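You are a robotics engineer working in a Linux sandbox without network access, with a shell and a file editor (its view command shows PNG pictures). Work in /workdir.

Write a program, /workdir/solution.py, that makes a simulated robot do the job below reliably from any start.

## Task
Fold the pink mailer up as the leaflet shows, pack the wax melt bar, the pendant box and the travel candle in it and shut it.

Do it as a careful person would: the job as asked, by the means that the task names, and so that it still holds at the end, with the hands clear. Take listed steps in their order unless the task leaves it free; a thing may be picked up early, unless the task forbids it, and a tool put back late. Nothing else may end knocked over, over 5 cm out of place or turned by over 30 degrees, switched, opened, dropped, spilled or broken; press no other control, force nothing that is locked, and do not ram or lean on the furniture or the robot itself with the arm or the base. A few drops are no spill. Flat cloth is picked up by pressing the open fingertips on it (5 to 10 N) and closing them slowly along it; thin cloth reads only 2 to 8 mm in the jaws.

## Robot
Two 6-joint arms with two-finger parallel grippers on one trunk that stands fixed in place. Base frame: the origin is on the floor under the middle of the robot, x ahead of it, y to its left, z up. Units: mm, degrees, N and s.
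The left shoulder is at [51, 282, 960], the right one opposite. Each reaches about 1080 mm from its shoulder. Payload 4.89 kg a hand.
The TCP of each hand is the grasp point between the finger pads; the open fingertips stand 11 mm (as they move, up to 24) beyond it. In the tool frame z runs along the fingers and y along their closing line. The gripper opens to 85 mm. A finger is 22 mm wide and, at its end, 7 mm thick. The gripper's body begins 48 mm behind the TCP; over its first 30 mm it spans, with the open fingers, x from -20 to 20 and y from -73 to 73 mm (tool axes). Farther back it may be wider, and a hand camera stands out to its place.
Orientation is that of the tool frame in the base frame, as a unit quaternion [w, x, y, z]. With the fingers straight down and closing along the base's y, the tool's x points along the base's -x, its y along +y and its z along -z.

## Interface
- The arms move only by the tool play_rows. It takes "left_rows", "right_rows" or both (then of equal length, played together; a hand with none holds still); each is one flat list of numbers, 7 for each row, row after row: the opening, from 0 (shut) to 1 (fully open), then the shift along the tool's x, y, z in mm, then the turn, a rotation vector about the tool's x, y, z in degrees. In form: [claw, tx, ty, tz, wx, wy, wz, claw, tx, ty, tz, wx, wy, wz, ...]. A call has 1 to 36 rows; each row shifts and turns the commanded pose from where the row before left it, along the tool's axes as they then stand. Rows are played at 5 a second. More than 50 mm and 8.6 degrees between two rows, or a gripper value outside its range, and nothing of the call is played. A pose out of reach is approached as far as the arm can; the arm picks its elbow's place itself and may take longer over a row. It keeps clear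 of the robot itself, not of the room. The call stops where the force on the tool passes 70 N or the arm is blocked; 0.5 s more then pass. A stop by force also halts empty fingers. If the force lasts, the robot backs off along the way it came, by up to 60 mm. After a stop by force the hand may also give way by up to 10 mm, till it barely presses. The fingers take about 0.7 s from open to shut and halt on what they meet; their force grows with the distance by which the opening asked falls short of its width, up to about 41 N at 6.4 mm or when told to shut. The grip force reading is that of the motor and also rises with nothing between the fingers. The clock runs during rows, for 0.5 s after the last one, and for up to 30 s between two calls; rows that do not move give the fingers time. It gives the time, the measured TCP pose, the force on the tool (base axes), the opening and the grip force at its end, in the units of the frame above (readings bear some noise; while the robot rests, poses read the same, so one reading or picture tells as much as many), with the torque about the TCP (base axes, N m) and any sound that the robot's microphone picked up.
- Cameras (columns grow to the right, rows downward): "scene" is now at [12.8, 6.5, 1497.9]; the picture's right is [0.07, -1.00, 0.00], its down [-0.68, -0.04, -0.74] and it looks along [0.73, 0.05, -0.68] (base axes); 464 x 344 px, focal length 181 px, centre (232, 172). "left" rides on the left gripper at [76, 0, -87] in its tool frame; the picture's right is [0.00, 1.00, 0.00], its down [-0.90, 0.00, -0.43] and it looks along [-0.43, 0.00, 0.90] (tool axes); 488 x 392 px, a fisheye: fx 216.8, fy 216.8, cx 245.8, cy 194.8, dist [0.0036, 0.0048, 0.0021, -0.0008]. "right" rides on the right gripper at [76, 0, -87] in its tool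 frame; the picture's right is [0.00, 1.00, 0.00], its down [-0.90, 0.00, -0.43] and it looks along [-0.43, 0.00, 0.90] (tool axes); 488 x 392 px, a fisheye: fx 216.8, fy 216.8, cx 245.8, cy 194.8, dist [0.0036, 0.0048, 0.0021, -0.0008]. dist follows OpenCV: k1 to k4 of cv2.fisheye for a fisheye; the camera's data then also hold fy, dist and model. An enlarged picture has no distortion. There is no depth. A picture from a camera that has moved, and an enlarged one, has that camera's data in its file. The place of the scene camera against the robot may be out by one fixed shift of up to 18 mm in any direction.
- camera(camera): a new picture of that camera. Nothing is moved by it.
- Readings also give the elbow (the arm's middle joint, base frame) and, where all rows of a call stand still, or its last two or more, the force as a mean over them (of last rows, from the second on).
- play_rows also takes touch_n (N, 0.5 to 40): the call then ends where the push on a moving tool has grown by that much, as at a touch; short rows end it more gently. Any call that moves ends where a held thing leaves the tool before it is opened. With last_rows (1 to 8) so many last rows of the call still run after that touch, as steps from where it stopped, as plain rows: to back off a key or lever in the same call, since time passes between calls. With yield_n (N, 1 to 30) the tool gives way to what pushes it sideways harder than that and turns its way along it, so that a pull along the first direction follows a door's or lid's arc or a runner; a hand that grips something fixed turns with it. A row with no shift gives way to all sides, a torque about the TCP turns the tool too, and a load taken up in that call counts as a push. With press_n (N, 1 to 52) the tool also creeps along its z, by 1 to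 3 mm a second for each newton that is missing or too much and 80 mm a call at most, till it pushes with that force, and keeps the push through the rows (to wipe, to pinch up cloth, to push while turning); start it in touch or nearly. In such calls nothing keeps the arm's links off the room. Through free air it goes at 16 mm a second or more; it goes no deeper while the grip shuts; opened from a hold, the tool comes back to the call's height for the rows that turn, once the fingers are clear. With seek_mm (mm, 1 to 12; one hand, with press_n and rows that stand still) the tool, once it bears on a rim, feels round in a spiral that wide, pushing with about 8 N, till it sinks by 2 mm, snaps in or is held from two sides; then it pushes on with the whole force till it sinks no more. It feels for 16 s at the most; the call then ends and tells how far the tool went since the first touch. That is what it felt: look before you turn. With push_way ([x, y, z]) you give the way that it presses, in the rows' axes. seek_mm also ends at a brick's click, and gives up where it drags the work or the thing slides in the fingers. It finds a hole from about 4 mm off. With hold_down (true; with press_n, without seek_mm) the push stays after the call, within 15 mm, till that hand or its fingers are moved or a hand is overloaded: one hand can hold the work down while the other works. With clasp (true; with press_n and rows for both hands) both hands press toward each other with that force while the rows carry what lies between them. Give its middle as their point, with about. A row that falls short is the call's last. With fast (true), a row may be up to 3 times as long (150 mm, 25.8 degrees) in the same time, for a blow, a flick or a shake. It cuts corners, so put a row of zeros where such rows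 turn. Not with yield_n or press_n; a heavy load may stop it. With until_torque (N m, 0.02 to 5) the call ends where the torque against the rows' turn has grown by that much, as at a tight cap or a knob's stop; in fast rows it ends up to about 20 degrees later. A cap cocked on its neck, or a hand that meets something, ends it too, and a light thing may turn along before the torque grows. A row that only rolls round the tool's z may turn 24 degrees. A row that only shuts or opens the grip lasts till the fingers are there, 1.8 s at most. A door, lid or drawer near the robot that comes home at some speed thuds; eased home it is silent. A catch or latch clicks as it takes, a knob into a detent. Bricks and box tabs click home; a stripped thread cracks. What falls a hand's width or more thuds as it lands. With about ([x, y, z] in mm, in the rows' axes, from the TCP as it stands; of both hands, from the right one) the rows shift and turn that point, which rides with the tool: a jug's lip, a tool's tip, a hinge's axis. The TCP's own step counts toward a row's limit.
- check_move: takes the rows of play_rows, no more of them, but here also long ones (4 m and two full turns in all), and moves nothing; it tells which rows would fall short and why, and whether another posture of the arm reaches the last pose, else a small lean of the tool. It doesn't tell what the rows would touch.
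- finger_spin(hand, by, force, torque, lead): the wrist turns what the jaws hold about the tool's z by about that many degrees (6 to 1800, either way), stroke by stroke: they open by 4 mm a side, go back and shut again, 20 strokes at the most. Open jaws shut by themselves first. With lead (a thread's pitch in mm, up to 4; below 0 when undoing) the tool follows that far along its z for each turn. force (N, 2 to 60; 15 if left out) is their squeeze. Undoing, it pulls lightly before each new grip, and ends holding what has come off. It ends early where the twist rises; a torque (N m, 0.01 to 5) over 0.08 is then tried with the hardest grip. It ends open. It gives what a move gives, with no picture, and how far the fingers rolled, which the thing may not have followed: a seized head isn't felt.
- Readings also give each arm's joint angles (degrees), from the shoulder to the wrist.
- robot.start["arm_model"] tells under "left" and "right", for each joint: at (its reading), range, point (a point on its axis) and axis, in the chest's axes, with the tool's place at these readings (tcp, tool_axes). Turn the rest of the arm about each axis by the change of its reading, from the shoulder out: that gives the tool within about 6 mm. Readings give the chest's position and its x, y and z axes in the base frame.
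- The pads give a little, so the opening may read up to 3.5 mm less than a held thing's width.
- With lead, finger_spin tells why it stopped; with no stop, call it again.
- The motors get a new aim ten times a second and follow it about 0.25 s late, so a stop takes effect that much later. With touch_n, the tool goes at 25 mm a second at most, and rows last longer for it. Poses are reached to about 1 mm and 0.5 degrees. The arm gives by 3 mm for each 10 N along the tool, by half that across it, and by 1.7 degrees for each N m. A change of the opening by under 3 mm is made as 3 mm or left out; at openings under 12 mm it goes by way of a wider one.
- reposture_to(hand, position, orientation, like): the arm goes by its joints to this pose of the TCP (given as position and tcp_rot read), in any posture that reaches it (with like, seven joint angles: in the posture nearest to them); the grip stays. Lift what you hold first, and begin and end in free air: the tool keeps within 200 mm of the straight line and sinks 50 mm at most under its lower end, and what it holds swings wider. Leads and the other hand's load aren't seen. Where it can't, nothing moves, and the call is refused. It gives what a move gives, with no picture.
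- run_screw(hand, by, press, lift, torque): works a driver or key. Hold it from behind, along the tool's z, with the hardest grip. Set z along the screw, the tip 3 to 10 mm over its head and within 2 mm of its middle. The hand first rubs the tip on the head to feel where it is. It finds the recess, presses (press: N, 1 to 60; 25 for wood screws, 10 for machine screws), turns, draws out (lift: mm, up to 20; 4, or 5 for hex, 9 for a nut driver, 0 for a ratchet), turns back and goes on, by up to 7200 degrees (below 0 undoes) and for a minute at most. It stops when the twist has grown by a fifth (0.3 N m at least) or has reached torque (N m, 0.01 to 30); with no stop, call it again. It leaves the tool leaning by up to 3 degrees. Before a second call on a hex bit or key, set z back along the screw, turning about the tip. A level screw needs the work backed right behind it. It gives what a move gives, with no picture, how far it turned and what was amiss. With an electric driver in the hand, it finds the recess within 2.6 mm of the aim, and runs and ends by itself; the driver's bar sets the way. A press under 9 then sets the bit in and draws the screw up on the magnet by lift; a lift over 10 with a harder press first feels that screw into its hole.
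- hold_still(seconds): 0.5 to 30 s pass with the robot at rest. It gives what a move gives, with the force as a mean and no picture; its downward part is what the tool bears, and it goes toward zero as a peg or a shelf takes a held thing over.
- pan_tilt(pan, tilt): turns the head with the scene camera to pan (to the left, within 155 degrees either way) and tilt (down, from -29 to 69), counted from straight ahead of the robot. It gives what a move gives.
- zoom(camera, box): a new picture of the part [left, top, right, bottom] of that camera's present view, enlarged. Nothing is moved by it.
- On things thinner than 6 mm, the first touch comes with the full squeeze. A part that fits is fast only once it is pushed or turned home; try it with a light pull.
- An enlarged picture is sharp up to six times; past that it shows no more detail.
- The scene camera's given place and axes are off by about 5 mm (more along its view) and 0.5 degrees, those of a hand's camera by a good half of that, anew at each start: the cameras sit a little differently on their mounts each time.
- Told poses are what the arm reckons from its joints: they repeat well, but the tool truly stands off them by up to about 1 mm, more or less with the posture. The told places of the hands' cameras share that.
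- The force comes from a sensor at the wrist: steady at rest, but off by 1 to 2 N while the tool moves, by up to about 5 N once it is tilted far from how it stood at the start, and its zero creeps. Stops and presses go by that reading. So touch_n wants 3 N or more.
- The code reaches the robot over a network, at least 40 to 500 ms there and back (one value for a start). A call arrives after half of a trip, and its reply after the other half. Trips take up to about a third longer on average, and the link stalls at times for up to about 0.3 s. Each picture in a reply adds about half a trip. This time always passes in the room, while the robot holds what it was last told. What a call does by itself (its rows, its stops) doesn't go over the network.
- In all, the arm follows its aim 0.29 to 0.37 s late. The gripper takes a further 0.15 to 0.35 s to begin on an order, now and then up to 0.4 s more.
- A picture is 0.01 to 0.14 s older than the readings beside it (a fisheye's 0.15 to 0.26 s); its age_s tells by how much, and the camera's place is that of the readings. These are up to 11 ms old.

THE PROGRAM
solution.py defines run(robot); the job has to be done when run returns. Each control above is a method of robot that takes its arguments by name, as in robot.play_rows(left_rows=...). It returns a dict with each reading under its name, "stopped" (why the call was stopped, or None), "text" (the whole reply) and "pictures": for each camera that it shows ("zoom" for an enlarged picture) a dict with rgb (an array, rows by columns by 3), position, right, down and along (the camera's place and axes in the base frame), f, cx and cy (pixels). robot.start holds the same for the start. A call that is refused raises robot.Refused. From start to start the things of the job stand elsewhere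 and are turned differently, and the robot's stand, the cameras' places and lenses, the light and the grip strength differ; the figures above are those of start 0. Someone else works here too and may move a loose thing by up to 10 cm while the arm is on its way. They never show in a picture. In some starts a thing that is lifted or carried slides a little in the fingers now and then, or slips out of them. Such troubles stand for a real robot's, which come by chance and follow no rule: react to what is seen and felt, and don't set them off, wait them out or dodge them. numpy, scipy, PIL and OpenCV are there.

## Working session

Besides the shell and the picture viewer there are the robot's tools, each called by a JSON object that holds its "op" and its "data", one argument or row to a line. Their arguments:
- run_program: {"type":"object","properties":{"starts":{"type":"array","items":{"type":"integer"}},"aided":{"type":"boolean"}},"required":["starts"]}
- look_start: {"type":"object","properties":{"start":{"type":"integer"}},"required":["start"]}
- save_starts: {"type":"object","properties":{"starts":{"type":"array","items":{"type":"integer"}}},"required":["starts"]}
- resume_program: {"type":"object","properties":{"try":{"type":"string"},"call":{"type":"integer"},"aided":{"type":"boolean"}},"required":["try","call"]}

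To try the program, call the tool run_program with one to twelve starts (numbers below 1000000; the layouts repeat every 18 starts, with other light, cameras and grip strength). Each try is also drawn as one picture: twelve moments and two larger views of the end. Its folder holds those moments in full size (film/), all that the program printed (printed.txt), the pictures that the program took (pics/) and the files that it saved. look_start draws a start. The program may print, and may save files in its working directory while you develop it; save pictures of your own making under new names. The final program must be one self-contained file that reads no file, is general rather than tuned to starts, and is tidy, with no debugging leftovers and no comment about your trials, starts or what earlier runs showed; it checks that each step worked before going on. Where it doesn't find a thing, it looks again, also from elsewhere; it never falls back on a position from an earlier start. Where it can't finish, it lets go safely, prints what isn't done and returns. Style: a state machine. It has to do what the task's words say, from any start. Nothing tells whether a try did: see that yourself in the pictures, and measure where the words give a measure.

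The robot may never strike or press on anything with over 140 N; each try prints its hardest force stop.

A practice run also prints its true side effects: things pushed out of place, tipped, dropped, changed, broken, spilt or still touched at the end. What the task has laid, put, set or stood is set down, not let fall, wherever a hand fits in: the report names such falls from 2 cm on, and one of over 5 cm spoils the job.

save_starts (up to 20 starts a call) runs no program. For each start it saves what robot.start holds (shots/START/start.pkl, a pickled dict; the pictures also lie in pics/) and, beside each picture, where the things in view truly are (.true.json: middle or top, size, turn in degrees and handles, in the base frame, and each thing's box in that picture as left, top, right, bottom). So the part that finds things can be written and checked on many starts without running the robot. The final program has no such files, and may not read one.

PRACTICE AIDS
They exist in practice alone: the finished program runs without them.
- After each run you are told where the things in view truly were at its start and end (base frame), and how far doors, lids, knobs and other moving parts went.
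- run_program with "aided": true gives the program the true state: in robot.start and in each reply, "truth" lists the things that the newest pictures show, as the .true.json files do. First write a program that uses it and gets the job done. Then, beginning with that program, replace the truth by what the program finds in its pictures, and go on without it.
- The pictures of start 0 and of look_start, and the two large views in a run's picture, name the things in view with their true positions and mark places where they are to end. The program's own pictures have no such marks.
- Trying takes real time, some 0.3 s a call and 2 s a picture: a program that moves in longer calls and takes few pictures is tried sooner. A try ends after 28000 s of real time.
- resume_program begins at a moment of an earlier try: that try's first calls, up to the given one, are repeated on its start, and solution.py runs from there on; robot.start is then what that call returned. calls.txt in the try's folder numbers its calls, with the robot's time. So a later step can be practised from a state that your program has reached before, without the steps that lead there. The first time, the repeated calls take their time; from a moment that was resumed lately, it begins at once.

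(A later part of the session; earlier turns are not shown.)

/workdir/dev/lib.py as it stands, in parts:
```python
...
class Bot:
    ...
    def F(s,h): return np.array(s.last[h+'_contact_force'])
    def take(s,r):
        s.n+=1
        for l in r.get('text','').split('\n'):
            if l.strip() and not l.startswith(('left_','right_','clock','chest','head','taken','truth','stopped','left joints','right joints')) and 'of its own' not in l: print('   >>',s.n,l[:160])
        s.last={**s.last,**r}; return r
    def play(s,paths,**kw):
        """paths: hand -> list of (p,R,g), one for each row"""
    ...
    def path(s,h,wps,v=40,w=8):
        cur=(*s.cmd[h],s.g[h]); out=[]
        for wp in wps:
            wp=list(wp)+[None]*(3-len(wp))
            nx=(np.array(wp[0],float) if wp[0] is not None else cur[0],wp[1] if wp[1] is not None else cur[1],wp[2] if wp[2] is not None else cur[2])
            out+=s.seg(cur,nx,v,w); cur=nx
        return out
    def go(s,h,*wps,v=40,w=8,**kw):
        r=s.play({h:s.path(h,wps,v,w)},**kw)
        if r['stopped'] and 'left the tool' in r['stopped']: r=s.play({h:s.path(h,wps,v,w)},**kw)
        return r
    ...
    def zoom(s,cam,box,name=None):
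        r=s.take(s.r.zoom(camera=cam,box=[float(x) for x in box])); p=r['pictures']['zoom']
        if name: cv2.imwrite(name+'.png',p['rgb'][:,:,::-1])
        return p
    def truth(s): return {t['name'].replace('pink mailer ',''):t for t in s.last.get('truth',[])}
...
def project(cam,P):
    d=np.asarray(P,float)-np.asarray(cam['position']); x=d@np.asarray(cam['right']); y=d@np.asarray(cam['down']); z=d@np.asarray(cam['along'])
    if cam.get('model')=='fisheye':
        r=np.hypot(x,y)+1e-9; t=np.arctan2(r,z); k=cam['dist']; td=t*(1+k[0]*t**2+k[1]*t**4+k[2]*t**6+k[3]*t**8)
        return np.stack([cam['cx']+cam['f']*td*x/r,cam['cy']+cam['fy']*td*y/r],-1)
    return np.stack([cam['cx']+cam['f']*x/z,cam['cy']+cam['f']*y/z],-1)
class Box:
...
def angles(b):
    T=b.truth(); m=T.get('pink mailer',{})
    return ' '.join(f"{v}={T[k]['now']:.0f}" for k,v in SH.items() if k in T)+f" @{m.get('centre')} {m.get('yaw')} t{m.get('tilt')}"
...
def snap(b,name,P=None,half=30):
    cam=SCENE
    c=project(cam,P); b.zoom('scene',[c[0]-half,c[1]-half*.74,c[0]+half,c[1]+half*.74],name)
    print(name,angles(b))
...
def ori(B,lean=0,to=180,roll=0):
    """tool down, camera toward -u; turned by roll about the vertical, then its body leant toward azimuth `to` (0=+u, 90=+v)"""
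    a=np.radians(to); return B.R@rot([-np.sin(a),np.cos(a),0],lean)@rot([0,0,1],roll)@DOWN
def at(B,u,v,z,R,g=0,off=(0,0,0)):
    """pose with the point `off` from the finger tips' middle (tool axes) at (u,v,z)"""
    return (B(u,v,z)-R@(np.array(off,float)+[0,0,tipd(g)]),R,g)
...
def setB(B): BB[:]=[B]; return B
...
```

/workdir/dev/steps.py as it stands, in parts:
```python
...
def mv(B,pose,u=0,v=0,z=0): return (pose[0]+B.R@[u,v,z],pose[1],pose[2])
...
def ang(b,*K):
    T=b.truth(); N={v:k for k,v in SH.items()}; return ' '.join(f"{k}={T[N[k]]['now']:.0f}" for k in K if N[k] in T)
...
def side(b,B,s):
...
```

```bash
cd /workdir && cat dev/geo.py && cat dev/m.py && cat dev/rect.py && cat dev/kin.py && ls runs | tail -5 && cat runs/024_start0/printed.txt | tail -120
```

```text
"""offline model: box panels + gripper, clearance and drawing (box frame, z from table)"""
import sys; sys.path.insert(0,'/workdir/dev')
from lib import *
def mir(P): return [(u,-v) for u,v in P]
def arc(c,r,a0,a1,n=5): return [(c[0]+r*np.cos(a),c[1]+r*np.sin(a)) for a in np.radians(np.linspace(a0,a1,n))]
EAR=[(56.5,89.5),(119,89.5),(118,115),(104,140),(56.5,140)]
WING=[(122,82),(217,82),(196,141),(166,141),(148,128),(132,106)]
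PAN={'floor':(None,None,None,[(-54,-93.5),(54,-93.5),(54,93.5),(-54,93.5)]),
 'F':('floor',(-54,0),(-1,0),[(-54,-91),(-54,91),(-122,91)]+arc((-122,0),10,90,-90)+[(-122,-91)]),
 'B':('floor',(54,0),(1,0),[(54,-91),(121.5,-91),(121.5,91),(54,91)]),
 'lid':('B',(121.5,0),(1,0),[(121.5,-82.5),(226.5,-82.5),(226.5,82.5),(121.5,82.5)]),
 'T':('lid',(226.5,0),(1,0),[(226.5,-77.5)]+arc((266,-57.5),20,-90,0)+arc((266,57.5),20,0,90)+[(226.5,77.5)])}
for S,s in(('L',1),('R',-1)):
    m=lambda P:[(u,v*s) for u,v in P]
    PAN[S+'FE']=('F',(0,89.5*s),(0,s),m([(-u,v) for u,v in EAR]))
    PAN[S+'BE']=('B',(0,89.5*s),(0,s),m(EAR))
    PAN[S+'W']=('lid',(0,82*s),(0,s),m(WING))
    PAN[S+'O']=('floor',(0,93.5*s),(0,s),m([(-55.5,93.5),(55.5,93.5),(55.5,161),(-55.5,161)]))
    PAN[S+'T']=(S+'O',(0,161*s),(0,s),m([(-52,161),(52,161),(52,168.3),(-52,168.3)]))
    PAN[S+'I']=(S+'T',(0,168.3*s),(0,s),m([(-52,168.3),(52,168.3),(48.5,234),(-48.5,234)]))
def poses(A):
    T={'floor':(np.eye(3),np.zeros(3))}
    for k,(par,h,d,_) in PAN.items():
        if par:
            R=rot(np.cross([*d,0],[0,0,1]),A.get(k,0)); c=np.array([*h,1.5]); Rp,tp=T[par]
            T[k]=(Rp@R,Rp@(c-R@c)+tp)
    return T
def polys(A):
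    T=poses(A); return {k:np.array([[u,v,1.5] for u,v in PAN[k][3]])@T[k][0].T+T[k][1] for k in PAN}
def parts(g):
    """convex parts as corner lists, tool axes from the TCP"""
    w=g*42.5; t=tipd(g); out={}
    def prism(name,yz,x0,x1): out[name]=np.array([[x,y,z] for x in(x0,x1) for y,z in yz],float)
    for n,s in(('+',1),('-',-1)):
        prism('pad'+n,[(s*w,t),(s*(w+6.4),t),(s*(w+6.4),t-38),(s*w,t-38)],-11,11)
        prism('back'+n,[(s*(w+6.4),t-7),(s*(w+13),t-9),(s*(w+13),t-42),(s*(w+6.4),t-42)],-7,7)
        prism('kn1'+n,[(s*(w+3),t-38),(s*(w+30),t-45),(s*(w*.8+39),t-60),(s*(w*.8+3),t-60)],-13,13)
        prism('kn2'+n,[(s*(w*.8+3),t-60),(s*(w*.8+39),t-60),(s*(62+11*g),24.4-92-10*g),(s*(55+11*g),24.4-112),(s*3,24.4-112)],-19,19)
    prism('palm',[(-30,-50),(30,-50),(37,-100),(-37,-100)],-22,22)
    a=np.arange(10)*np.pi/5
    out['cyl']=np.array([[37.5*np.cos(x),37.5*np.sin(x),z] for z in(-95,-200) for x in a])
    prism('block',[(-14,-83),(14,-83),(14,-126),(-14,-126)],-54,-30)
    prism('cam',[(-13,-82),(13,-82),(13,-119),(-13,-119)],30,99)
    return out
def surf(C,step=2.):
    n=len(C)//2; P=[]
    def line(a,b): return np.linspace(a,b,max(2,int(np.linalg.norm(a-b)/step)+1))
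    for i in range(n):
        j=(i+1)%n
        for a,b in zip(line(C[i],C[i+n])[::2],line(C[j],C[j+n])[::2]): P.append(line(a,b))
        P+=[line(C[i],C[i+n]),line(C[i],C[j]),line(C[i+n],C[j+n])]
    for k in(0,n):
        c=C[k:k+n].mean(0); P+=[line(c,C[k+i]) for i in range(n)]
    return np.vstack(P)
_c={}
def cloud(g):
    g=round(g,2)
    if g not in _c: _c[g]={k:surf(v) for k,v in parts(g).items()}
    return _c[g]
def inbox(B,pose): return B.inv(pose[0]),B.R.T@pose[1],pose[2]
def dist(P,poly):
    poly=np.array(poly,float); d=np.full(len(P),1e9); ins=np.zeros(len(P),bool)
    for a,b in zip(poly,np.roll(poly,-1,0)):
        t=np.clip((P[:,:2]-a)@(b-a)/((b-a)@(b-a)+1e-9),0,1); d=np.minimum(d,np.linalg.norm(P[:,:2]-a-t[:,None]*(b-a),axis=1))
        if a[1]!=b[1]: ins^=((a[1]>P[:,1])!=(b[1]>P[:,1]))&(P[:,0]<a[0]+(P[:,1]-a[1])*(b[0]-a[0])/(b[1]-a[1]))
    d[ins]=0
    return np.hypot(d,P[:,2]-1.5)-1.5
def clear(B,A,pose,lim=6,edge=-1e3,other=None):
    p,R,g=inbox(B,pose); T=poses(A); out={}
    for n,C in cloud(g).items():
        P=C@R.T+p
        for k in PAN:
            L=(P-T[k][1])@T[k][0]; L=L[abs(L[:,2]-1.5)<lim+2]
            if len(L):
                d=dist(L,PAN[k][3]).min()
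                if d<lim and d<out.get(k,(99,))[0]: out[k]=(d,n)
        m=P[:,0]>edge
        if m.any() and P[m,2].min()<min(lim,out.get('table',(99,))[0]): out['table']=(P[m,2].min(),n)
    if other is not None:
        from scipy.spatial import cKDTree
        q,S,h=inbox(B,other); d=cKDTree(np.vstack(list(cloud(h).values()))[::3]@S.T+q).query(np.vstack(list(cloud(g).values()))[::3]@R.T+p)[0].min()
        if d<60: out['hand']=(d,'')
    return ' '.join(f'{k}:{n}={d:.1f}' for k,(d,n) in out.items())
def draw(B,A,hands,az=200,el=25,sc=.9,size=(400,340),c=(0,0,80)):
    a,e=np.radians([az,el]); f=-np.array([np.cos(e)*np.cos(a),np.cos(e)*np.sin(a),np.sin(e)]); r=unit(np.cross(f,[0,0,1])); d=np.cross(f,r)
    W,H=size; im=np.full((H,W,3),235,np.uint8); Z=np.full((H,W),1e9); X,Y=np.meshgrid(np.arange(W),np.arange(H))
    def face(P,col):
        q=np.c_[(P-c)@r*sc+W/2,(P-c)@d*sc+H/2,(P-c)@f]; m=np.zeros((H,W),np.uint8); qi=np.int32(q[:,:2].round())
        cv2.fillPoly(m,[qi],1); cv2.polylines(m,[qi],True,2); k=np.linalg.lstsq(np.c_[q[:,:2],np.ones(len(q))],q[:,2],rcond=None)[0]
        z=np.clip(k[0]*X+k[1]*Y+k[2],q[:,2].min(),q[:,2].max())-(m==2); s=(m>0)&(z<Z); Z[s]=z[s]
        n=np.linalg.svd(P-P.mean(0))[2][2]; im[s]=np.array(col)*(.7+.3*abs(n@[.3,.5,.8])); im[s&(m==2)]=np.array(col)*.4
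    for k,P in polys(A).items(): face(P,(200,170,255))
    for pose,col in zip(hands,((200,140,90),(90,180,90))):
        p,R,g=inbox(B,pose)
        for C in parts(g).values():
            C=C@R.T+p; n=len(C)//2; face(C[:n],col); face(C[n:],col)
            for i in range(n): face(C[[i,(i+1)%n,(i+1)%n+n,i+n]],col)
    return im
def sheet(ims,cols=4):
    ims=ims+[ims[0]*0]*(-len(ims)%cols); cv2.imwrite('/workdir/view/a.png',np.vstack([np.hstack(ims[i:i+cols]) for i in range(0,len(ims),cols)]))
def tips(g,which='+-'):
    P=parts(g); return np.vstack([P[k+n] for k in('pad','back') for n in which])
def touch(B,P,n,R,g=0,which='+-'):
    """pose whose finger tip touches the plane through P (box frame) with outward normal n, the tip's middle over P"""
    Rb=B.R.T@R; n=np.array(n,float); c=np.array([0,{'+-':0,'+':1,'-':-1}[which]*(g*42.5+3.2),tipd(g)])
    C=tips(g,which); C=C[C[:,2]>tipd(g)-12]; d=-((C-c)@Rb.T@n).min()
    return (B(*(np.array(P)+n*d))-R@c,R,g)
def onface(A,k,u,v):
    """point of the outer face of panel k (given by its flat place) and the face's normal"""
    R,t=poses(A)[k]; return R@[u,v,0]+t,-R[:,2]
import sys,cv2,numpy as np,glob
# m.py run scale cols name...
run=sorted(glob.glob(f'/workdir/runs/{sys.argv[1]}*'))[-1] if sys.argv[1]!='-' else sorted(glob.glob('/workdir/runs/*'))[-1]
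sc=float(sys.argv[2]); cols=int(sys.argv[3]); fs=[]
for n in sys.argv[4:]: fs+=sorted(glob.glob(f'{run}/{n}.png'))
ims=[]
for f in fs:
    im=cv2.imread(f); im=cv2.resize(im,None,fx=sc,fy=sc,interpolation=cv2.INTER_CUBIC if sc>1 else cv2.INTER_AREA)
    cv2.putText(im,f.split('/')[-1][:-4],(4,16),0,0.55,(0,255,0),2); ims.append(im)
H=max(i.shape[0] for i in ims); W=max(i.shape[1] for i in ims); rows=(len(ims)+cols-1)//cols
out=np.zeros((rows*H,cols*W,3),np.uint8)
for k,i in enumerate(ims): out[k//cols*H:k//cols*H+i.shape[0],k%cols*W:k%cols*W+i.shape[1]]=i
cv2.imwrite('/workdir/view/a.png',out); print(run,len(ims),out.shape)
import sys; sys.path.insert(0,'/workdir/dev')
from lib import *; import json
def load(f):
    c=json.load(open(f+'.json')); c['rgb']=cv2.imread(f+'.png')[:,:,::-1]; return c
def rect(c,o,yaw,z=743,sc=2,u=(-150,320),v=(-270,270)):
    U,V=np.meshgrid(np.arange(u[1],u[0],-1/sc),np.arange(v[1],v[0],-1/sc),indexing='ij')
    cs,sn=np.cos(np.radians(yaw)),np.sin(np.radians(yaw))
    P=np.stack([o[0]+cs*U-sn*V,o[1]+sn*U+cs*V,U*0+z],-1); px=project(c,P).astype(np.float32)
    return cv2.remap(np.ascontiguousarray(c['rgb']),px[...,0]-.5,px[...,1]-.5,cv2.INTER_CUBIC)
import numpy as np,pickle
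from scipy.spatial.transform import Rotation as Rot
from scipy.optimize import least_squares
S=pickle.load(open('/workdir/shots/0/start.pkl','rb')); M=S['arm_model']; IDX=[0,1,3,4,5,6]
def fk(h,q,pts=False):
    m=M[h]; R=np.eye(3); t=np.zeros(3); P=[]
    for k,i in enumerate(IDX):
        a=np.array(m['axis'][i]); a/=np.linalg.norm(a); c=np.array(m['point'][i])
        P.append(R@c+t+[0,0,960])
        Ri=Rot.from_rotvec(a*np.radians(q[k]-m['at'][i])).as_matrix()
        t=t+R@(c-Ri@c); R=R@Ri
    p=R@np.array(m['tcp'])+t+[0,0,960]; Rt=R@np.array(m['tool_axes']).T
    return (p,Rt,P) if pts else (p,Rt)
def ik(h,p,R,q0=None):
    m=M[h]; lo=[m['range'][i][0] for i in IDX]; hi=[m['range'][i][1] for i in IDX]
    if q0 is None: q0=[m['at'][i] for i in IDX]
    def f(q):
        a,B=fk(h,q); return np.r_[a-p,200*Rot.from_matrix(B@R.T).as_rotvec()]
    r=least_squares(f,np.clip(q0,np.array(lo)+.01,np.array(hi)-.01),bounds=(lo,hi),max_nfev=60); return r.x,np.linalg.norm(r.fun)
020_start0
021_start18
022_start0
023_start0
024_start0
LFE=91 RFE=0 LBE=95 F=91 B=81 LO=0 LT=0 LI=0 lid=-13 LW=0 RW=0 @[619.0, 201.0, 742.0] -91.0 t1
   >> 58 right joints allow a turn about the tool's z of: [190.0, -160.0]
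   >> 59 right joints allow a turn about the tool's z of: [180.0, -160.0]
   >> 60 10.55 times; it has an f, cx and cy of its own
   >> 61 right joints allow a turn about the tool's z of: [150.0, -190.0]
RBE 30 [ 1.2 -1.4 -0.8] RBE=28 B=89 F=92
   >> 62 right joints allow a turn about the tool's z of: [140.0, -200.0]
RBE 90 [ 0.9 -3.6 -1.7] RBE=87 B=92 F=92
   >> 63 right joints allow a turn about the tool's z of: [130.0, -210.0]
RBE 163 [-0.7 -2.3  0.3] RBE=154 B=85 F=91 lid=-13
   >> 65 right joints allow a turn about the tool's z of: [140.0, -200.0]
   >> 66 right joints allow a turn about the tool's z of: [140.0, -200.0]
 rest LFE=91 RFE=0 LBE=95 RBE=90 F=92 B=80 LO=0 RO=0 LT=0 lid=-13 RW=0 @[619.0, 201.0, 742.0] -91.0 t2
   >> 67 right joints allow a turn about the tool's z of: [140.0, -210.0]
   >> 68 right joints allow a turn about the tool's z of: [140.0, -210.0]
   >> 69 10.55 times; it has an f, cx and cy of its own
   >> 70 right joints allow a turn about the tool's z of: [140.0, -200.0]
RFE 30 [-1.9 -1.1 -0.2] RFE=22 B=80 F=91
   >> 71 right joints allow a turn about the tool's z of: [140.0, -200.0]
RFE 90 [-0.2 -1.6 -0.6] RFE=86 B=80 F=91
   >> 72 right joints allow a turn about the tool's z of: [140.0, -210.0]
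RFE 156 [ 1.  -1.3  0. ] RFE=156 B=80 F=91
   >> 74 right joints allow a turn about the tool's z of: [140.0, -200.0]
   >> 75 right joints allow a turn about the tool's z of: [140.0, -200.0]
 rest LFE=91 RFE=92 LBE=95 RBE=90 F=91 B=80 LO=0 RO=0 LT=0 lid=-13 RW=0 @[619.0, 201.0, 742.0] -91.0 t2
calls 75
   >> 76 5.80 times; it has an f, cx and cy of its own
s1 LFE=91 RFE=92 LBE=95 RBE=90 F=91 B=80 LO=0 RO=0 LT=0 lid=-13 RW=0 @[619.0, 201.0, 742.0] -91.0 t2
   >> 77 right joints allow a turn about the tool's z of: [140.0, -200.0]
   >> 78 right joints allow a turn about the tool's z of: [130.0, -210.0]
   >> 79 8.93 times; it has an f, cx and cy of its own
   >> 80 right joints allow a turn about the tool's z of: [140.0, -210.0]
40 [ 0.  -3.3 -1.1] RO=29 RT=8 RI=7 RFE=92 RBE=90 B=80 F=91
   >> 81 right joints allow a turn about the tool's z of: [130.0, -210.0]
80 [ 0.5 -3.2 -0.9] RO=67 RT=7 RI=6 RFE=92 RBE=90 B=80 F=91 RW=0
   >> 82 right joints allow a turn about the tool's z of: [130.0, -210.0]
110 [ 0.2 -3.1 -1.3] RO=90 RT=7 RI=6 RFE=92 RBE=90 B=80 F=91 RW=0
   >> 83 right joints allow a turn about the tool's z of: [130.0, -210.0]
140 [ 0.3 -3.5  0. ] RO=90 RT=30 RI=13 RFE=92 RBE=90 F=91 RW=0
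   >> 84 right joints allow a turn about the tool's z of: [140.0, -210.0]
open [ 0.3 -2.   1.9] RO=90 RT=36 RI=11 RFE=92 RBE=90 B=80 F=91 RW=0
   >> 85 right joints allow a turn about the tool's z of: [140.0, -210.0]
180 [ 1.  -1.1  2. ] RO=90 RT=64 RI=23 RFE=92 RBE=90 B=81 F=92 RW=0
   >> 86 right joints allow a turn about the tool's z of: [140.0, -210.0]
205 [ 0.3 -1.6  2.2] RO=90 RT=68 RI=46 RFE=92 RBE=90 B=81 F=91 RW=0
   >> 87 right joints allow a turn about the tool's z of: [130.0, -210.0]
225 [ 0.5 -0.6  1.3] RO=90 RT=69 RI=66 RFE=92 RBE=90 B=82 F=91 RW=0
   >> 89 8.93 times; it has an f, cx and cy of its own
   >> 90 right joints allow a turn about the tool's z of: [130.0, -210.0]
44 44.0 0.3 [ 0.3 -0.3  0. ] RO=88 RT=72 RI=74 RFE=92 RBE=89 B=82 F=91 RW=0
   >> 91 right joints allow a turn about the tool's z of: [130.0, -210.0]
37 37.4 0.8 [ 0.1  0.3 -0.2] RO=88 RT=72 RI=81 RFE=92 RBE=89 B=82 F=91 RW=0
   >> 92 right joints allow a turn about the tool's z of: [130.0, -210.0]
30 30.3 0.6 [0.6 0.3 0.1] RO=89 RT=72 RI=88 RFE=92 RBE=89 B=82 F=91 RW=0
   >> 93 right joints allow a turn about the tool's z of: [130.0, -210.0]
24 24.4 0.7 [-0.2  0.2  0.4] RO=89 RT=73 RI=94 RFE=90 RBE=89 B=82 F=91 RW=0
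   >> 94 right joints allow a turn about the tool's z of: [130.0, -210.0]
18 18.5 0.7 [ 0.2  0.8 -0.9] RO=89 RT=72 RI=101 RFE=90 RBE=89 B=82 F=91 RW=0
   >> 95 right joints allow a turn about the tool's z of: [130.0, -210.0]
13 12.9 1.8 [ 0.4  1.7 -0.2] RO=90 RT=70 RI=107 RFE=90 RBE=90 B=82 F=91 RW=0
   >> 96 right joints allow a turn about the tool's z of: [130.0, -210.0]
  stopped: stopped in row 3 (right hand): the held thing left the tool; the commanded pose is now the measured one
9 9.6 1.2 [ 0.3 -0.3 -0.5] RO=90 RT=69 RI=111 RFE=90 RBE=90 B=82 F=91 RW=0
   >> 97 right joints allow a turn about the tool's z of: [130.0, -210.0]
let go RO=89 RT=66 RI=104 RFE=90 RBE=89 B=82 F=90 RW=0
   >> 98 right joints allow a turn about the tool's z of: [130.0, -210.0]
LFE=91 RFE=90 LBE=95 RBE=88 F=89 B=82 LO=0 RO=51 RT=42 RI=64 RW=0 @[619.0, 200.0, 742.0] -91.0 t0
calls 98
   >> 99 right joints allow a turn about the tool's z of: [230.0, -110.0]
   >> 100 right joints allow a turn about the tool's z of: [230.0, -120.0]
  SHORT right [3.7 1.9 5.4] 1.5 clock: 295.2 left_position: [564.0, 258.2, 798.3] left_tcp_rot: [0.156, 0.703, 0.678, -0.146] left_contact_force: [-4.1, 0.4, -5.4] left_torque: [0.13, -0.56, -0.26] left_finger_gap: 3.3 left_grip_force: 36.0 left_joint angles: [-8.5, 23.5, 0.0, 122.
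   >> 101 right joints allow a turn about the tool's z of: [230.0, -120.0]
  stopped: stopped in row 1 (right hand): the held thing left the tool; the commanded pose is now the measured one
   >> 102 right joints allow a turn about the tool's z of: [230.0, -120.0]
  SHORT right [2.3 1.4 5.2] 1.4 clock: 298.3 left_position: [562.7, 258.0, 798.0] left_tcp_rot: [0.161, 0.705, 0.676, -0.143] left_contact_force: [-0.7, -0.1, -0.2] left_torque: [-0.09, -0.24, -0.13] left_finger_gap: 3.3 left_grip_force: 35.7 left_joint angles: [-8.6, 23.5, 0.0, 12
swap [ 0.2  0.4 22.5] [-0.7 -0.1 -0.2] 32.6
   >> 103 left joints allow a turn about the tool's z of: [70.0, -270.0]
   >> 104 left joints allow a turn about the tool's z of: [60.0, -280.0]
   >> 105 left joints allow a turn about the tool's z of: [150.0, -190.0]
LFE=91 RFE=90 RBE=121 F=92 B=86 RO=64 RT=35 RI=82 lid=-13 LW=0 RW=0 @[617.0, 199.0, 743.0] -92.0 t5
   >> 106 left joints allow a turn about the tool's z of: [110.0, -230.0]
   >> 107 left joints allow a turn about the tool's z of: [120.0, -230.0]
   >> 108 8.93 times; it has an f, cx and cy of its own
   >> 109 left joints allow a turn about the tool's z of: [130.0, -220.0]
40 [-0.4 -0.8 -1.5] LO=30 LT=8 LI=7 B=87 F=92
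   >> 110 left joints allow a turn about the tool's z of: [150.0, -190.0]
80 [-0.1 -0.1 -0.6] LO=67 LT=7 LI=6 LFE=91 F=92 LW=0
   >> 111 left joints allow a turn about the tool's z of: [160.0, -180.0]
110 [ 0.4  0.5 -0.3] LO=90 LT=7 LI=6 LBE=95 F=92 LW=0
   >> 112 left joints allow a turn about the tool's z of: [170.0, -180.0]
140 [0.7 1.2 1.2] LO=90 LT=29 LI=13 F=92 LW=0
   >> 113 left joints allow a turn about the tool's z of: [160.0, -180.0]
open [-0.1 -0.3  1.6] LO=90 LT=34 LI=11 LBE=95 F=92 LW=0
   >> 114 left joints allow a turn about the tool's z of: [170.0, -180.0]
180 [ 0.  -1.7  3.7] LO=90 LT=70 LI=16 LFE=91 LBE=95 F=92 LW=0
   >> 115 left joints allow a turn about the tool's z of: [170.0, -170.0]
205 [0.1 0.6 3.4] LO=90 LT=71 LI=40 LFE=91 LBE=95 F=91
   >> 116 left joints allow a turn about the tool's z of: [170.0, -170.0]
225 [ 0.9 -0.5  2.7] LO=90 LT=71 LI=63 LFE=91 LBE=95 F=91
   >> 118 8.93 times; it has an f, cx and cy of its own
   >> 119 left joints allow a turn about the tool's z of: [170.0, -170.0]
44 44.8 1.0 [ 0.8 -0.5  1.2] LO=89 LT=72 LI=72 LFE=91 LBE=95 F=91
   >> 120 left joints allow a turn about the tool's z of: [170.0, -170.0]
37 36.6 0.7 [ 0.6 -1.   0.8] LO=89 LT=72 LI=81 LFE=91 LBE=94 F=91
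   >> 121 left joints allow a turn about the tool's z of: [170.0, -170.0]
30 30.0 0.3 [ 1.1 -1.3 -0.1] LO=89 LT=73 LI=88 LFE=91 LBE=92 F=91
   >> 122 left joints allow a turn about the tool's z of: [170.0, -170.0]
24 24.4 0.1 [ 0.9 -1.1  0.8] LO=89 LT=73 LI=94 LFE=91 LBE=91 F=91
   >> 123 left joints allow a turn about the tool's z of: [170.0, -170.0]
18 18.9 1.5 [ 1.7 -2.6 -0.3] LO=90 LT=72 LI=101 LFE=90 LBE=89 F=91
   >> 124 left joints allow a turn about the tool's z of: [170.0, -170.0]
13 12.9 1.6 [ 1.4 -2.7 -0.5] LO=90 LT=69 LI=110 LFE=90 LBE=90 F=91
   >> 125 left joints allow a turn about the tool's z of: [170.0, -170.0]
9 10.4 3.4 [-0.4 -4.8 -0.3] LO=90 LT=69 LI=111 LFE=90 LBE=90 F=91
   >> 126 left joints allow a turn about the tool's z of: [170.0, -170.0]
let go LO=89 LT=66 LI=103 LFE=90 LBE=90 F=91
   >> 127 left joints allow a turn about the tool's z of: [170.0, -170.0]
LFE=89 RFE=89 RBE=118 F=91 B=88 RO=66 LT=42 RT=32 LI=65 RI=85 LW=0 @[617.0, 198.0, 743.0] -92.0 t5
   >> 128 5.80 times; it has an f, cx and cy of its own
s2 LFE=89 RFE=89 RBE=118 F=91 B=88 RO=66 LT=42 RT=32 LI=65 RI=85 LW=0 @[617.0, 197.0, 743.0] -92.0 t5
```

```bash
cd /workdir && sed -i "s/and 'of its own' not in l:/and 'of its own' not in l and 'joints allow' not in l:/" dev/lib.py && grep -n "joints allow" dev/lib.py | head -3; grep -il "click" runs/*/*.txt; head -5 runs/024_start0/calls.txt | cut -c1-200; sed -n 90,99p runs/024_start0/calls.txt | cut -c1-200; ls runs/024_start0 | head -20
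cat > solution.py <<'E'
import sys; sys.path.insert(0,'/workdir/dev')
from steps import *
def run(robot):
    b=Bot(robot); B=setB(Box(619,201,-1)); s=-1; h='right'; K=('RO','RT','RI','RFE','RBE','B','F')
    b.g['left']=0
    R=ori(B,10,180)
    r=b.play({h:[at(B,-4,s*89.9,17,R,0)]*4}); print(b.last[h+'_finger_gap'],b.last[h+'_grip_force'],b.F(h),ang(b,*K)); print(r['text'])
    for z in (15,13,11,9,7):
        r=b.play({h:[at(B,-4,s*89.9,z,R,0)]*2}); print(z,b.last[h+'_finger_gap'],b.last[h+'_grip_force'],b.F(h),b.F('left'),ang(b,*K))
    b.go(h,(None,None,.35)); print('let go',ang(b,*K)); b.go(h,mv(B,(*b.cmd[h],.35),-10,0,110),v=12); print(angles(b))
    snap(b,'s2',B(0,0,60),40)
E
```

```text
30:            if l.strip() and not l.startswith(('left_','right_','clock','chest','head','taken','truth','stopped','left joints','right joints')) and 'of its own' not in l and 'joints allow' not in l: print('   >>',s.n,l[:160])
1 2.4 s play_rows
2 3.9 s play_rows
3 5.4 s play_rows
4 9.3 s play_rows
5 10.4 s play_rows
90 272.5 s play_rows
91 274.7 s play_rows
92 276.6 s play_rows
93 278.3 s play_rows
94 280.3 s play_rows
95 282.0 s play_rows
96 285.0 s play_rows
97 286.5 s play_rows
98 289.4 s play_rows
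99 292.7 s play_rows
calls.txt
film
film.png
pics
printed.txt
r1.png
r2.png
s1.png
s2.png
solution.py
```

{"op": "resume_program", "data": {
  "try": "024_start0",
  "call": 95,
  "aided": true
}}

```text
start 0: the program ran to its end; ended at 296 s after 9 calls; force stops 0; side effects: order mailer front is still touched; picture: runs/025_start0/film.png
truly, at the start (base frame, mm): pink mailer middle [772.0, 156.0, 741.0], turned -88.0 degrees; wax melt bar middle [1012.0, -197.0, 752.0], turned -73.0 degrees; pink mailer inside top [776.0, 156.0, 743.0], turned -88.0 degrees; pendant box middle [929.0, -217.0, 752.0], turned -80.0 degrees; travel candle middle [847.0, -237.0, 752.0], turned -70.0 degrees; pink mailer left front ear middle [681.0, 266.0, 741.0], turned to -0.0 degrees (shut 90.0, open 0.0); pink mailer front wall middle [685.0, 153.0, 741.0], turned to 0.0 degrees (shut 90.0, open 0.0); pink mailer left outer wall middle [767.0, 284.0, 741.0], turned to -0.0 degrees (shut 90.0, open 0.0); pink mailer left wall top middle [765.0, 321.0, 741.0], turned to 0.0 degrees (shut 90.0, open 0.0); pink mailer left inner wall middle [764.0, 358.0, 741.0], turned to 0.0 degrees (shut 90.0, open 0.0); pink mailer right front ear middle [691.0, 39.0, 741.0], turned to -0.0 degrees (shut 90.0, open 0.0); pink mailer left back ear middle [854.0, 274.0, 741.0], turned to 0.0 degrees (shut 90.0, open 0.0); pink mailer back wall middle [860.0, 160.0, 741.0], turned to -0.0 degrees (shut 90.0, open 0.0); pink mailer right outer wall middle [778.0, 29.0, 741.0], turned to -0.0 degrees (shut 90.0, open 0.0); pink mailer right wall top middle [779.0, -8.0, 741.0], turned to 0.0 degrees (shut 90.0, open 0.0)
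truly, at the end (base frame, mm): pink mailer middle [619.0, 200.0, 742.0], turned -91.0 degrees; wax melt bar middle [1012.0, -197.0, 752.0], turned -73.0 degrees; pink mailer inside top [623.0, 200.0, 744.0], turned -91.0 degrees; pendant box middle [929.0, -217.0, 752.0], turned -80.0 degrees; travel candle middle [847.0, -237.0, 752.0], turned -70.0 degrees; pink mailer left front ear middle [590.0, 290.0, 773.0], turned to 91.1 degrees (shut 90.0, open 0.0); pink mailer front wall middle [564.0, 201.0, 774.0], turned to 91.4 degrees (shut 90.0, open 0.0); pink mailer right inner wall middle [614.0, 96.0, 814.0], turned to 65.9 degrees (shut 90.0, open 0.0); pink mailer right wall top middle [614.0, 65.0, 799.0], turned to 42.3 degrees (shut 90.0, open 0.0); pink mailer left back ear middle [655.0, 287.0, 779.0], turned to 94.7 degrees (shut 90.0, open 0.0); pink mailer right lid wing middle [695.0, 92.0, 861.0], turned to 0.0 degrees (shut 90.0, open 0.0); pink mailer right front ear middle [586.0, 111.0, 773.0], turned to 89.5 degrees (shut 90.0, open 0.0); pink mailer left outer wall middle [622.0, 328.0, 742.0], turned to 0.5 degrees (shut 90.0, open 0.0); pink mailer right outer wall middle [615.0, 86.0, 769.0], turned to 51.3 degrees (shut 90.0, open 0.0); pink mailer back wall middle [676.0, 199.0, 778.0], turned to 81.8 degrees (shut 90.0, open 0.0); pink mailer left wall top middle [622.0, 365.0, 742.0], turned to 0.5 degrees (shut 90.0, open 0.0)
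truly, parts that move: pink mailer left front ear turns from 90 (shut) to 0 (open) degrees: -0 at the start, -0 to 153.9 on the way, 91.1 at the end; pink mailer front wall turns from 90 (shut) to 0 (open) degrees: 0 at the start, -3 to 94.1 on the way, 91.4 at the end; pink mailer left outer wall turns from 90 (shut) to 0 (open) degrees: -0 at the start, -0 to 0.5 on the way, 0.5 at the end; pink mailer left wall top turns from 90 (shut) to 0 (open) degrees: 0 at the start, 0 to 0.5 on the way, 0.5 at the end; pink mailer left inner wall turns from 90 (shut) to 0 (open) degrees: 0 at the start, 0 to 0.2 on the way, 0.2 at the end; pink mailer right front ear turns from 90 (shut) to 0 (open) degrees: -0 at the start, -0 to 155.6 on the way, 89.5 at the end; pink mailer left back ear turns from 90 (shut) to 0 (open) degrees: 0 at the start, -73.5 to 159.8 on the way, 94.7 at the end; pink mailer back wall turns from 90 (shut) to 0 (open) degrees: -0 at the start, -0.3 to 159.8 on the way, 81.8 at the end
9.2 41.1 [-0.4 -0.1 -0.3] RO=90 RT=70 RI=111 RFE=90 RBE=90 B=82 F=91
clock: 283.8
left_position: [565.6, 258.5, 800.2]
left_tcp_rot: [0.153, 0.697, 0.684, -0.151]
left_contact_force: [0.2, -3.4, 4.2]
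left_mean force: [0.13, -3.41, 4.05]
left_torque: [0.25, -0.16, 0.03]
left_finger_gap: 3.0
left_grip_force: 35.8
left_joint angles: [-8.5, 23.5, 0.0, 121.9, 141.5, 65.5, -100.4]
left_elbow: [229.1, 438.1, 1350.1]
right_position: [609.1, 110.1, 781.1]
right_tcp_rot: [0.088, 0.007, 0.996, -0.001]
right_contact_force: [-0.4, -0.1, -0.3]
right_mean force: [-0.4, 0.17, -0.02]
right_torque: [0.01, 0.03, -0.03]
right_finger_gap: 9.2
right_grip_force: 41.1
right_joint angles: [35.8, 47.6, 0.0, 80.4, 136.1, 96.0, 36.2]
right_elbow: [309.9, -230.9, 1246.9]
right joints allow a turn about the tool's z of: [130.0, -210.0]
chest position: [0.0, -0.1, 960.1]
chest axes: [[1.0, 0.0, 0.0001], [0.0, 1.0, 0.0001], [-0.0001, -0.0001, 1.0]]
head pan, tilt: [3.8, 42.6]
15 9.2 40.4 [-0.3 -1.8  1.5] [ 0.7 -2.3  3.6] RO=90 RT=70 RI=110 RFE=90 RBE=90 B=82 F=91
13 9.2 40.7 [-1.  -2.3  6.7] [ 0.7 -2.1  3. ] RO=90 RT=70 RI=111 RFE=90 RBE=90 B=82 F=91
11 9.2 41.0 [-1.9 -3.1 10.5] [ 0.8 -2.   2.6] RO=90 RT=70 RI=111 RFE=90 RBE=90 B=82 F=91
9 9.2 40.6 [-3.5 -5.4 18.5] [ 1.5 -1.1  2.2] RO=90 RT=70 RI=110 RFE=90 RBE=90 B=82 F=91
7 9.2 40.5 [ 1.1 -2.4 23.1] [ 0.8 -1.2  1.9] RO=90 RT=70 RI=110 RFE=90 RBE=90 B=82 F=91
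  SHORT right [-0.7 -0.4  6.9] 0.3 clock: 292.9 left_position: [565.5, 258.9, 800.2] left_tcp_rot: [0.15, 0.697, 0.685, -0.15] left_contact_force: [-0.2, -1.1, 2.8] left_mean force: [-0.26, -1.04, 3.18] left_torque: [0.36, -0.14, 0.04] left_finger_gap: 3.0 left_grip_force: 36.0 left_j
let go RO=89 RT=66 RI=103 RFE=90 RBE=89 B=82 F=91
  SHORT right [ -2.   -0.6 -12.9] 0.5 clock: 295.8 left_position: [565.4, 258.4, 800.1] left_tcp_rot: [0.151, 0.698, 0.683, -0.15] left_contact_force: [-0.4, -2.1, 3.1] left_torque: [0.18, -0.16, -0.03] left_finger_gap: 3.3 left_grip_force: 35.1 left_joint angles: [-8.4, 23.5, 0.0, 121.9
LFE=91 RFE=90 LBE=95 RBE=88 F=91 B=82 LO=0 RO=51 RT=42 RI=66 RW=0 @[619.0, 200.0, 742.0] -91.0 t2
s2 LFE=91 RFE=90 LBE=95 RBE=88 F=91 B=82 LO=0 RO=51 RT=42 RI=66 RW=0 @[619.0, 200.0, 742.0] -91.0 t2
```

```bash
cd /workdir && cat runs/023_start0/printed.txt | cut -c1-160 | tail -32; cat > solution.py <<'E'
import sys; sys.path.insert(0,'/workdir/dev')
from steps import *
def run(robot):
    b=Bot(robot); B=setB(Box(619,201,-1)); s=-1; h='right'; K=('RO','RT','RI','RFE','RBE','LBE','B','F')
    b.g['left']=0
    R=ori(B,15,180)
    b.go(h,at(B,18,s*89.5,120,R,0),at(B,18,s*89.5,76,R,0)); 
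    for z in (72,70,68,66,64):
        b.go(h,at(B,18,s*89.5,z,R,0),v=2); print(z,b.F(h),ang(b,*K))
    b.go(h,at(B,18,s*89.5,100,R,0),v=8); print(angles(b))
    side(b,B,-1)
    snap(b,'s2',B(0,0,60),40)
E
```

```text
40 [-1.3 -0.3 -1.3] LO=30 LT=8 LI=7 LFE=95 LBE=90 B=83 F=91
80 [-0.1 -0.3 -0.7] LO=68 LT=7 LI=6 LFE=95 LBE=90 B=83 F=91 LW=0
110 [-0.7  0.8 -0.3] LO=90 LT=8 LI=7 LFE=95 LBE=90 B=83 F=91 LW=0
140 [-0.4  1.4  1.8] LO=90 LT=31 LI=13 LFE=95 LBE=91 B=83 F=92 LW=0
open [ 0.4 -0.5  1.7] LO=90 LT=35 LI=11 LFE=95 LBE=91 B=83 F=92 LW=0
180 [-0.3 -0.7  2.5] LO=89 LT=75 LI=11 LFE=95 LBE=90 B=82 F=92 LW=0
205 [0.7 0.4 2.9] LO=89 LT=76 LI=35 LFE=95 LBE=90 B=82 F=91 LW=0
225 [-0.4 -0.4  1.9] LO=89 LT=76 LI=56 LFE=95 LBE=90 B=82 F=91 LW=0
44 42.9 2.3 [0.8 1.8 0.9] LO=89 LT=83 LI=61 LFE=95 LBE=91 B=82 F=91 LW=0 
37 37.4 0.7 [ 0.7 -0.2  0.3] LO=89 LT=83 LI=67 LFE=94 LBE=90 B=82 F=91 LW=0 
30 30.3 0.4 [ 0.6 -0.9  0.9] LO=89 LT=84 LI=74 LFE=92 LBE=89 B=82 F=91 LW=0 
24 24.4 0.4 [ 0.9 -1.   0.3] LO=89 LT=84 LI=81 LFE=91 LBE=89 B=83 F=91 LW=0 
18 18.9 5.8 [ 0.3 -2.   0.8] LO=89 LT=77 LI=93 LFE=90 LBE=89 B=83 F=91 LW=0 
  stopped: stopped in row 3 (left hand): the held thing left the tool; the commanded pose is now the measured one
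13 13.3 0.3 [-0.2 -1.  -0.6] LO=90 LT=70 LI=107 LFE=90 LBE=90 B=83 F=91 LW=0 
9 9.6 1.9 [0.5 0.5 0.4] LO=90 LT=71 LI=109 LFE=90 LBE=90 B=83 F=90 LW=0 
let go LO=90 LT=72 LI=107 LFE=90 LBE=90 B=83 F=90 LW=0
LFE=90 RFE=0 LBE=90 F=90 B=82 LO=90 RO=0 LT=72 RT=-0 LI=107 LW=0 @[612.0, 199.0, 742.0] -90.0 t0
taken
```

{"op": "resume_program", "data": {
  "try": "024_start0",
  "call": 75,
  "aided": true
}}

```text
start 0: the program ran to its end; ended at 299 s after 30 calls; force stops 0; side effects: order mailer front is still touched; picture: runs/026_start0/film.png
truly, at the start (base frame, mm): pink mailer middle [772.0, 156.0, 741.0], turned -88.0 degrees; wax melt bar middle [1012.0, -197.0, 752.0], turned -73.0 degrees; pink mailer inside top [776.0, 156.0, 743.0], turned -88.0 degrees; pendant box middle [929.0, -217.0, 752.0], turned -80.0 degrees; travel candle middle [847.0, -237.0, 752.0], turned -70.0 degrees; pink mailer left front ear middle [681.0, 266.0, 741.0], turned to -0.0 degrees (shut 90.0, open 0.0); pink mailer front wall middle [685.0, 153.0, 741.0], turned to 0.0 degrees (shut 90.0, open 0.0); pink mailer left outer wall middle [767.0, 284.0, 741.0], turned to -0.0 degrees (shut 90.0, open 0.0); pink mailer left wall top middle [765.0, 321.0, 741.0], turned to 0.0 degrees (shut 90.0, open 0.0); pink mailer left inner wall middle [764.0, 358.0, 741.0], turned to 0.0 degrees (shut 90.0, open 0.0); pink mailer right front ear middle [691.0, 39.0, 741.0], turned to -0.0 degrees (shut 90.0, open 0.0); pink mailer left back ear middle [854.0, 274.0, 741.0], turned to 0.0 degrees (shut 90.0, open 0.0); pink mailer back wall middle [860.0, 160.0, 741.0], turned to -0.0 degrees (shut 90.0, open 0.0); pink mailer right outer wall middle [778.0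, 29.0, 741.0], turned to -0.0 degrees (shut 90.0, open 0.0); pink mailer right wall top middle [779.0, -8.0, 741.0], turned to 0.0 degrees (shut 90.0, open 0.0)
truly, at the end (base frame, mm): pink mailer middle [619.0, 201.0, 742.0], turned -91.0 degrees; wax melt bar middle [1012.0, -197.0, 752.0], turned -73.0 degrees; pink mailer inside top [623.0, 201.0, 744.0], turned -91.0 degrees; pendant box middle [929.0, -217.0, 752.0], turned -80.0 degrees; travel candle middle [847.0, -237.0, 752.0], turned -70.0 degrees; pink mailer left front ear middle [591.0, 291.0, 773.0], turned to 91.1 degrees (shut 90.0, open 0.0); pink mailer front wall middle [565.0, 202.0, 774.0], turned to 91.0 degrees (shut 90.0, open 0.0); pink mailer right wall top middle [615.0, 111.0, 811.0], turned to 69.3 degrees (shut 90.0, open 0.0); pink mailer left back ear middle [654.0, 288.0, 778.0], turned to 94.7 degrees (shut 90.0, open 0.0); pink mailer right lid wing middle [692.0, 92.0, 861.0], turned to 0.0 degrees (shut 90.0, open 0.0); pink mailer left outer wall middle [622.0, 328.0, 742.0], turned to 0.3 degrees (shut 90.0, open 0.0); pink mailer right inner wall middle [616.0, 114.0, 779.0], turned to 109.4 degrees (shut 90.0, open 0.0); pink mailer right outer wall middle [616.0, 107.0, 776.0], turned to 89.9 degrees (shut 90.0, open 0.0); pink mailer right front ear middle [587.0, 111.0, 774.0], turned to 89.5 degrees (shut 90.0, open 0.0); pink mailer back wall middle [676.0, 199.0, 778.0], turned to 83.9 degrees (shut 90.0, open 0.0); pink mailer lid middle [694.0, 199.0, 861.0], turned to -13.1 degrees (shut 90.0, open 0.0)
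truly, parts that move: pink mailer left front ear turns from 90 (shut) to 0 (open) degrees: -0 at the start, -0 to 153.9 on the way, 91.1 at the end; pink mailer front wall turns from 90 (shut) to 0 (open) degrees: 0 at the start, -3 to 94.1 on the way, 91 at the end; pink mailer left outer wall turns from 90 (shut) to 0 (open) degrees: -0 at the start, -0 to 0.3 on the way, 0.3 at the end; pink mailer left wall top turns from 90 (shut) to 0 (open) degrees: 0 at the start, 0 to 0.5 on the way, 0.5 at the end; pink mailer left inner wall turns from 90 (shut) to 0 (open) degrees: 0 at the start, 0 to 0.2 on the way, 0.2 at the end; pink mailer right front ear turns from 90 (shut) to 0 (open) degrees: -0 at the start, -0 to 155.6 on the way, 89.5 at the end; pink mailer left back ear turns from 90 (shut) to 0 (open) degrees: 0 at the start, -73.5 to 159.8 on the way, 94.7 at the end; pink mailer back wall turns from 90 (shut) to 0 (open) degrees: -0 at the start, -0.3 to 159.8 on the way, 83.9 at the end
72 [ 0.9 -1.8  0.1] RO=0 RT=-0 RFE=92 RBE=90 LBE=95 B=80 F=91
70 [ 0.7 -1.4  0.3] RO=0 RT=-0 RFE=92 RBE=90 LBE=95 B=80 F=91
68 [ 0.5 -1.5 -0.1] RO=0 RT=-0 RFE=92 RBE=90 LBE=95 B=80 F=91
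66 [ 0.4 -1.4 -0.1] RO=0 RT=-0 RFE=92 RBE=90 LBE=95 B=80 F=91
64 [ 0.5 -1.7  0.3] RO=0 RT=-0 RFE=92 RBE=90 LBE=95 B=80 F=91
LFE=91 RFE=92 LBE=95 RBE=90 F=91 B=81 LO=0 RO=0 LT=0 lid=-13 RW=0 @[619.0, 201.0, 742.0] -91.0 t2
40 [ 0.3 -3.3 -1.2] RO=29 RT=8 RI=7 RFE=92 RBE=90 B=81 F=90
80 [ 1.  -2.4 -0.8] RO=68 RT=7 RI=6 RFE=92 RBE=90 B=81 F=90 RW=0
110 [ 0.4 -3.2 -0.4] RO=90 RT=8 RI=7 RFE=92 RBE=90 B=81 F=91 RW=0
140 [ 0.4 -3.5  0.7] RO=90 RT=31 RI=13 RFE=92 RBE=90 F=91 RW=0
open [-0.4 -2.1  1. ] RO=90 RT=36 RI=11 RFE=92 RBE=90 B=81 F=91 RW=0
180 [ 0.2 -0.8  2.6] RO=90 RT=68 RI=19 RFE=92 RBE=90 B=81 F=91 RW=0
205 [ 0.4 -1.5  2.4] RO=90 RT=76 RI=36 RFE=92 RBE=90 B=82 F=91 RW=0
225 [ 0.2 -0.7  1.8] RO=90 RT=85 RI=49 RFE=92 RBE=90 B=83 F=91 RW=0
44 44.0 0.2 [ 0.1 -0.6  0.5] RO=90 RT=88 RI=55 RFE=92 RBE=90 B=84 F=91 RW=0
37 37.4 0.7 [0.4 0.1 0. ] RO=90 RT=90 RI=61 RFE=92 RBE=89 B=84 F=91 RW=0
30 30.3 0.9 [-0.8 -0.6  0.2] RO=89 RT=91 RI=68 RFE=91 RBE=89 B=84 F=91 RW=0
24 24.8 1.0 [0.1 0.2 1.1] RO=89 RT=88 RI=77 RFE=89 RBE=89 B=84 F=91 RW=0
18 20.4 8.7 [-0.1  2.1  1.3] RO=89 RT=80 RI=88 RFE=90 RBE=89 B=84 F=91 RW=0
13 10.4 5.1 [-0.4  0.8  2.5] RO=90 RT=69 RI=110 RFE=90 RBE=90 B=84 F=91 RW=0
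9 10.4 4.7 [-0.2 -0.2  3.8] RO=90 RT=69 RI=110 RFE=90 RBE=90 B=84 F=91 RW=0
let go RO=90 RT=69 RI=110 RFE=90 RBE=90 B=84 F=91 RW=0
LFE=91 RFE=90 LBE=95 RBE=90 F=91 B=84 LO=0 RO=90 RT=69 RI=109 RW=0 @[619.0, 201.0, 742.0] -91.0 t2
s2 LFE=91 RFE=90 LBE=95 RBE=90 F=91 B=84 LO=0 RO=90 RT=69 RI=109 RW=0 @[619.0, 201.0, 742.0] -91.0 t2
```

```bash
cd /workdir && tail -3 runs/026_start0/calls.txt; cat > solution.py <<'E'
import sys; sys.path.insert(0,'/workdir/dev')
from steps import *
def run(robot):
    b=Bot(robot); B=setB(Box(619,201,-1)); s=-1; h='right'; K=('RO','RT','RI','RFE','RBE','LBE','B','F')
    b.g['left']=0
    print(b.truth().get('right inner wall'))
    def look(n):
        R=ori(B,10,180,-90)
        b.go(h,at(B,-30,-70,130,R,.0)); p=b.pic(h,n+'a'); c=project(p,B(0,-86,5)); b.zoom(h,[c[0]-50,c[1]-37,c[0]+50,c[1]+37],n+'b')
    look('t1')
    R=ori(B,10,180)
    b.go(h,at(B,0,s*89.5,110,R,0),at(B,0,s*89.5,76,R,0)); 
    for z in (72,70,68,66,64,62,60):
        b.go(h,at(B,0,s*89.5,z,R,0),v=2); print(z,b.F(h),ang(b,*K))
    b.go(h,at(B,0,s*89.5,100,R,0),v=8); print(angles(b))
    look('t2')
E
```

```text
103 295.7 s play_rows
104 298.7 s play_rows
105 299.0 s zoom
```

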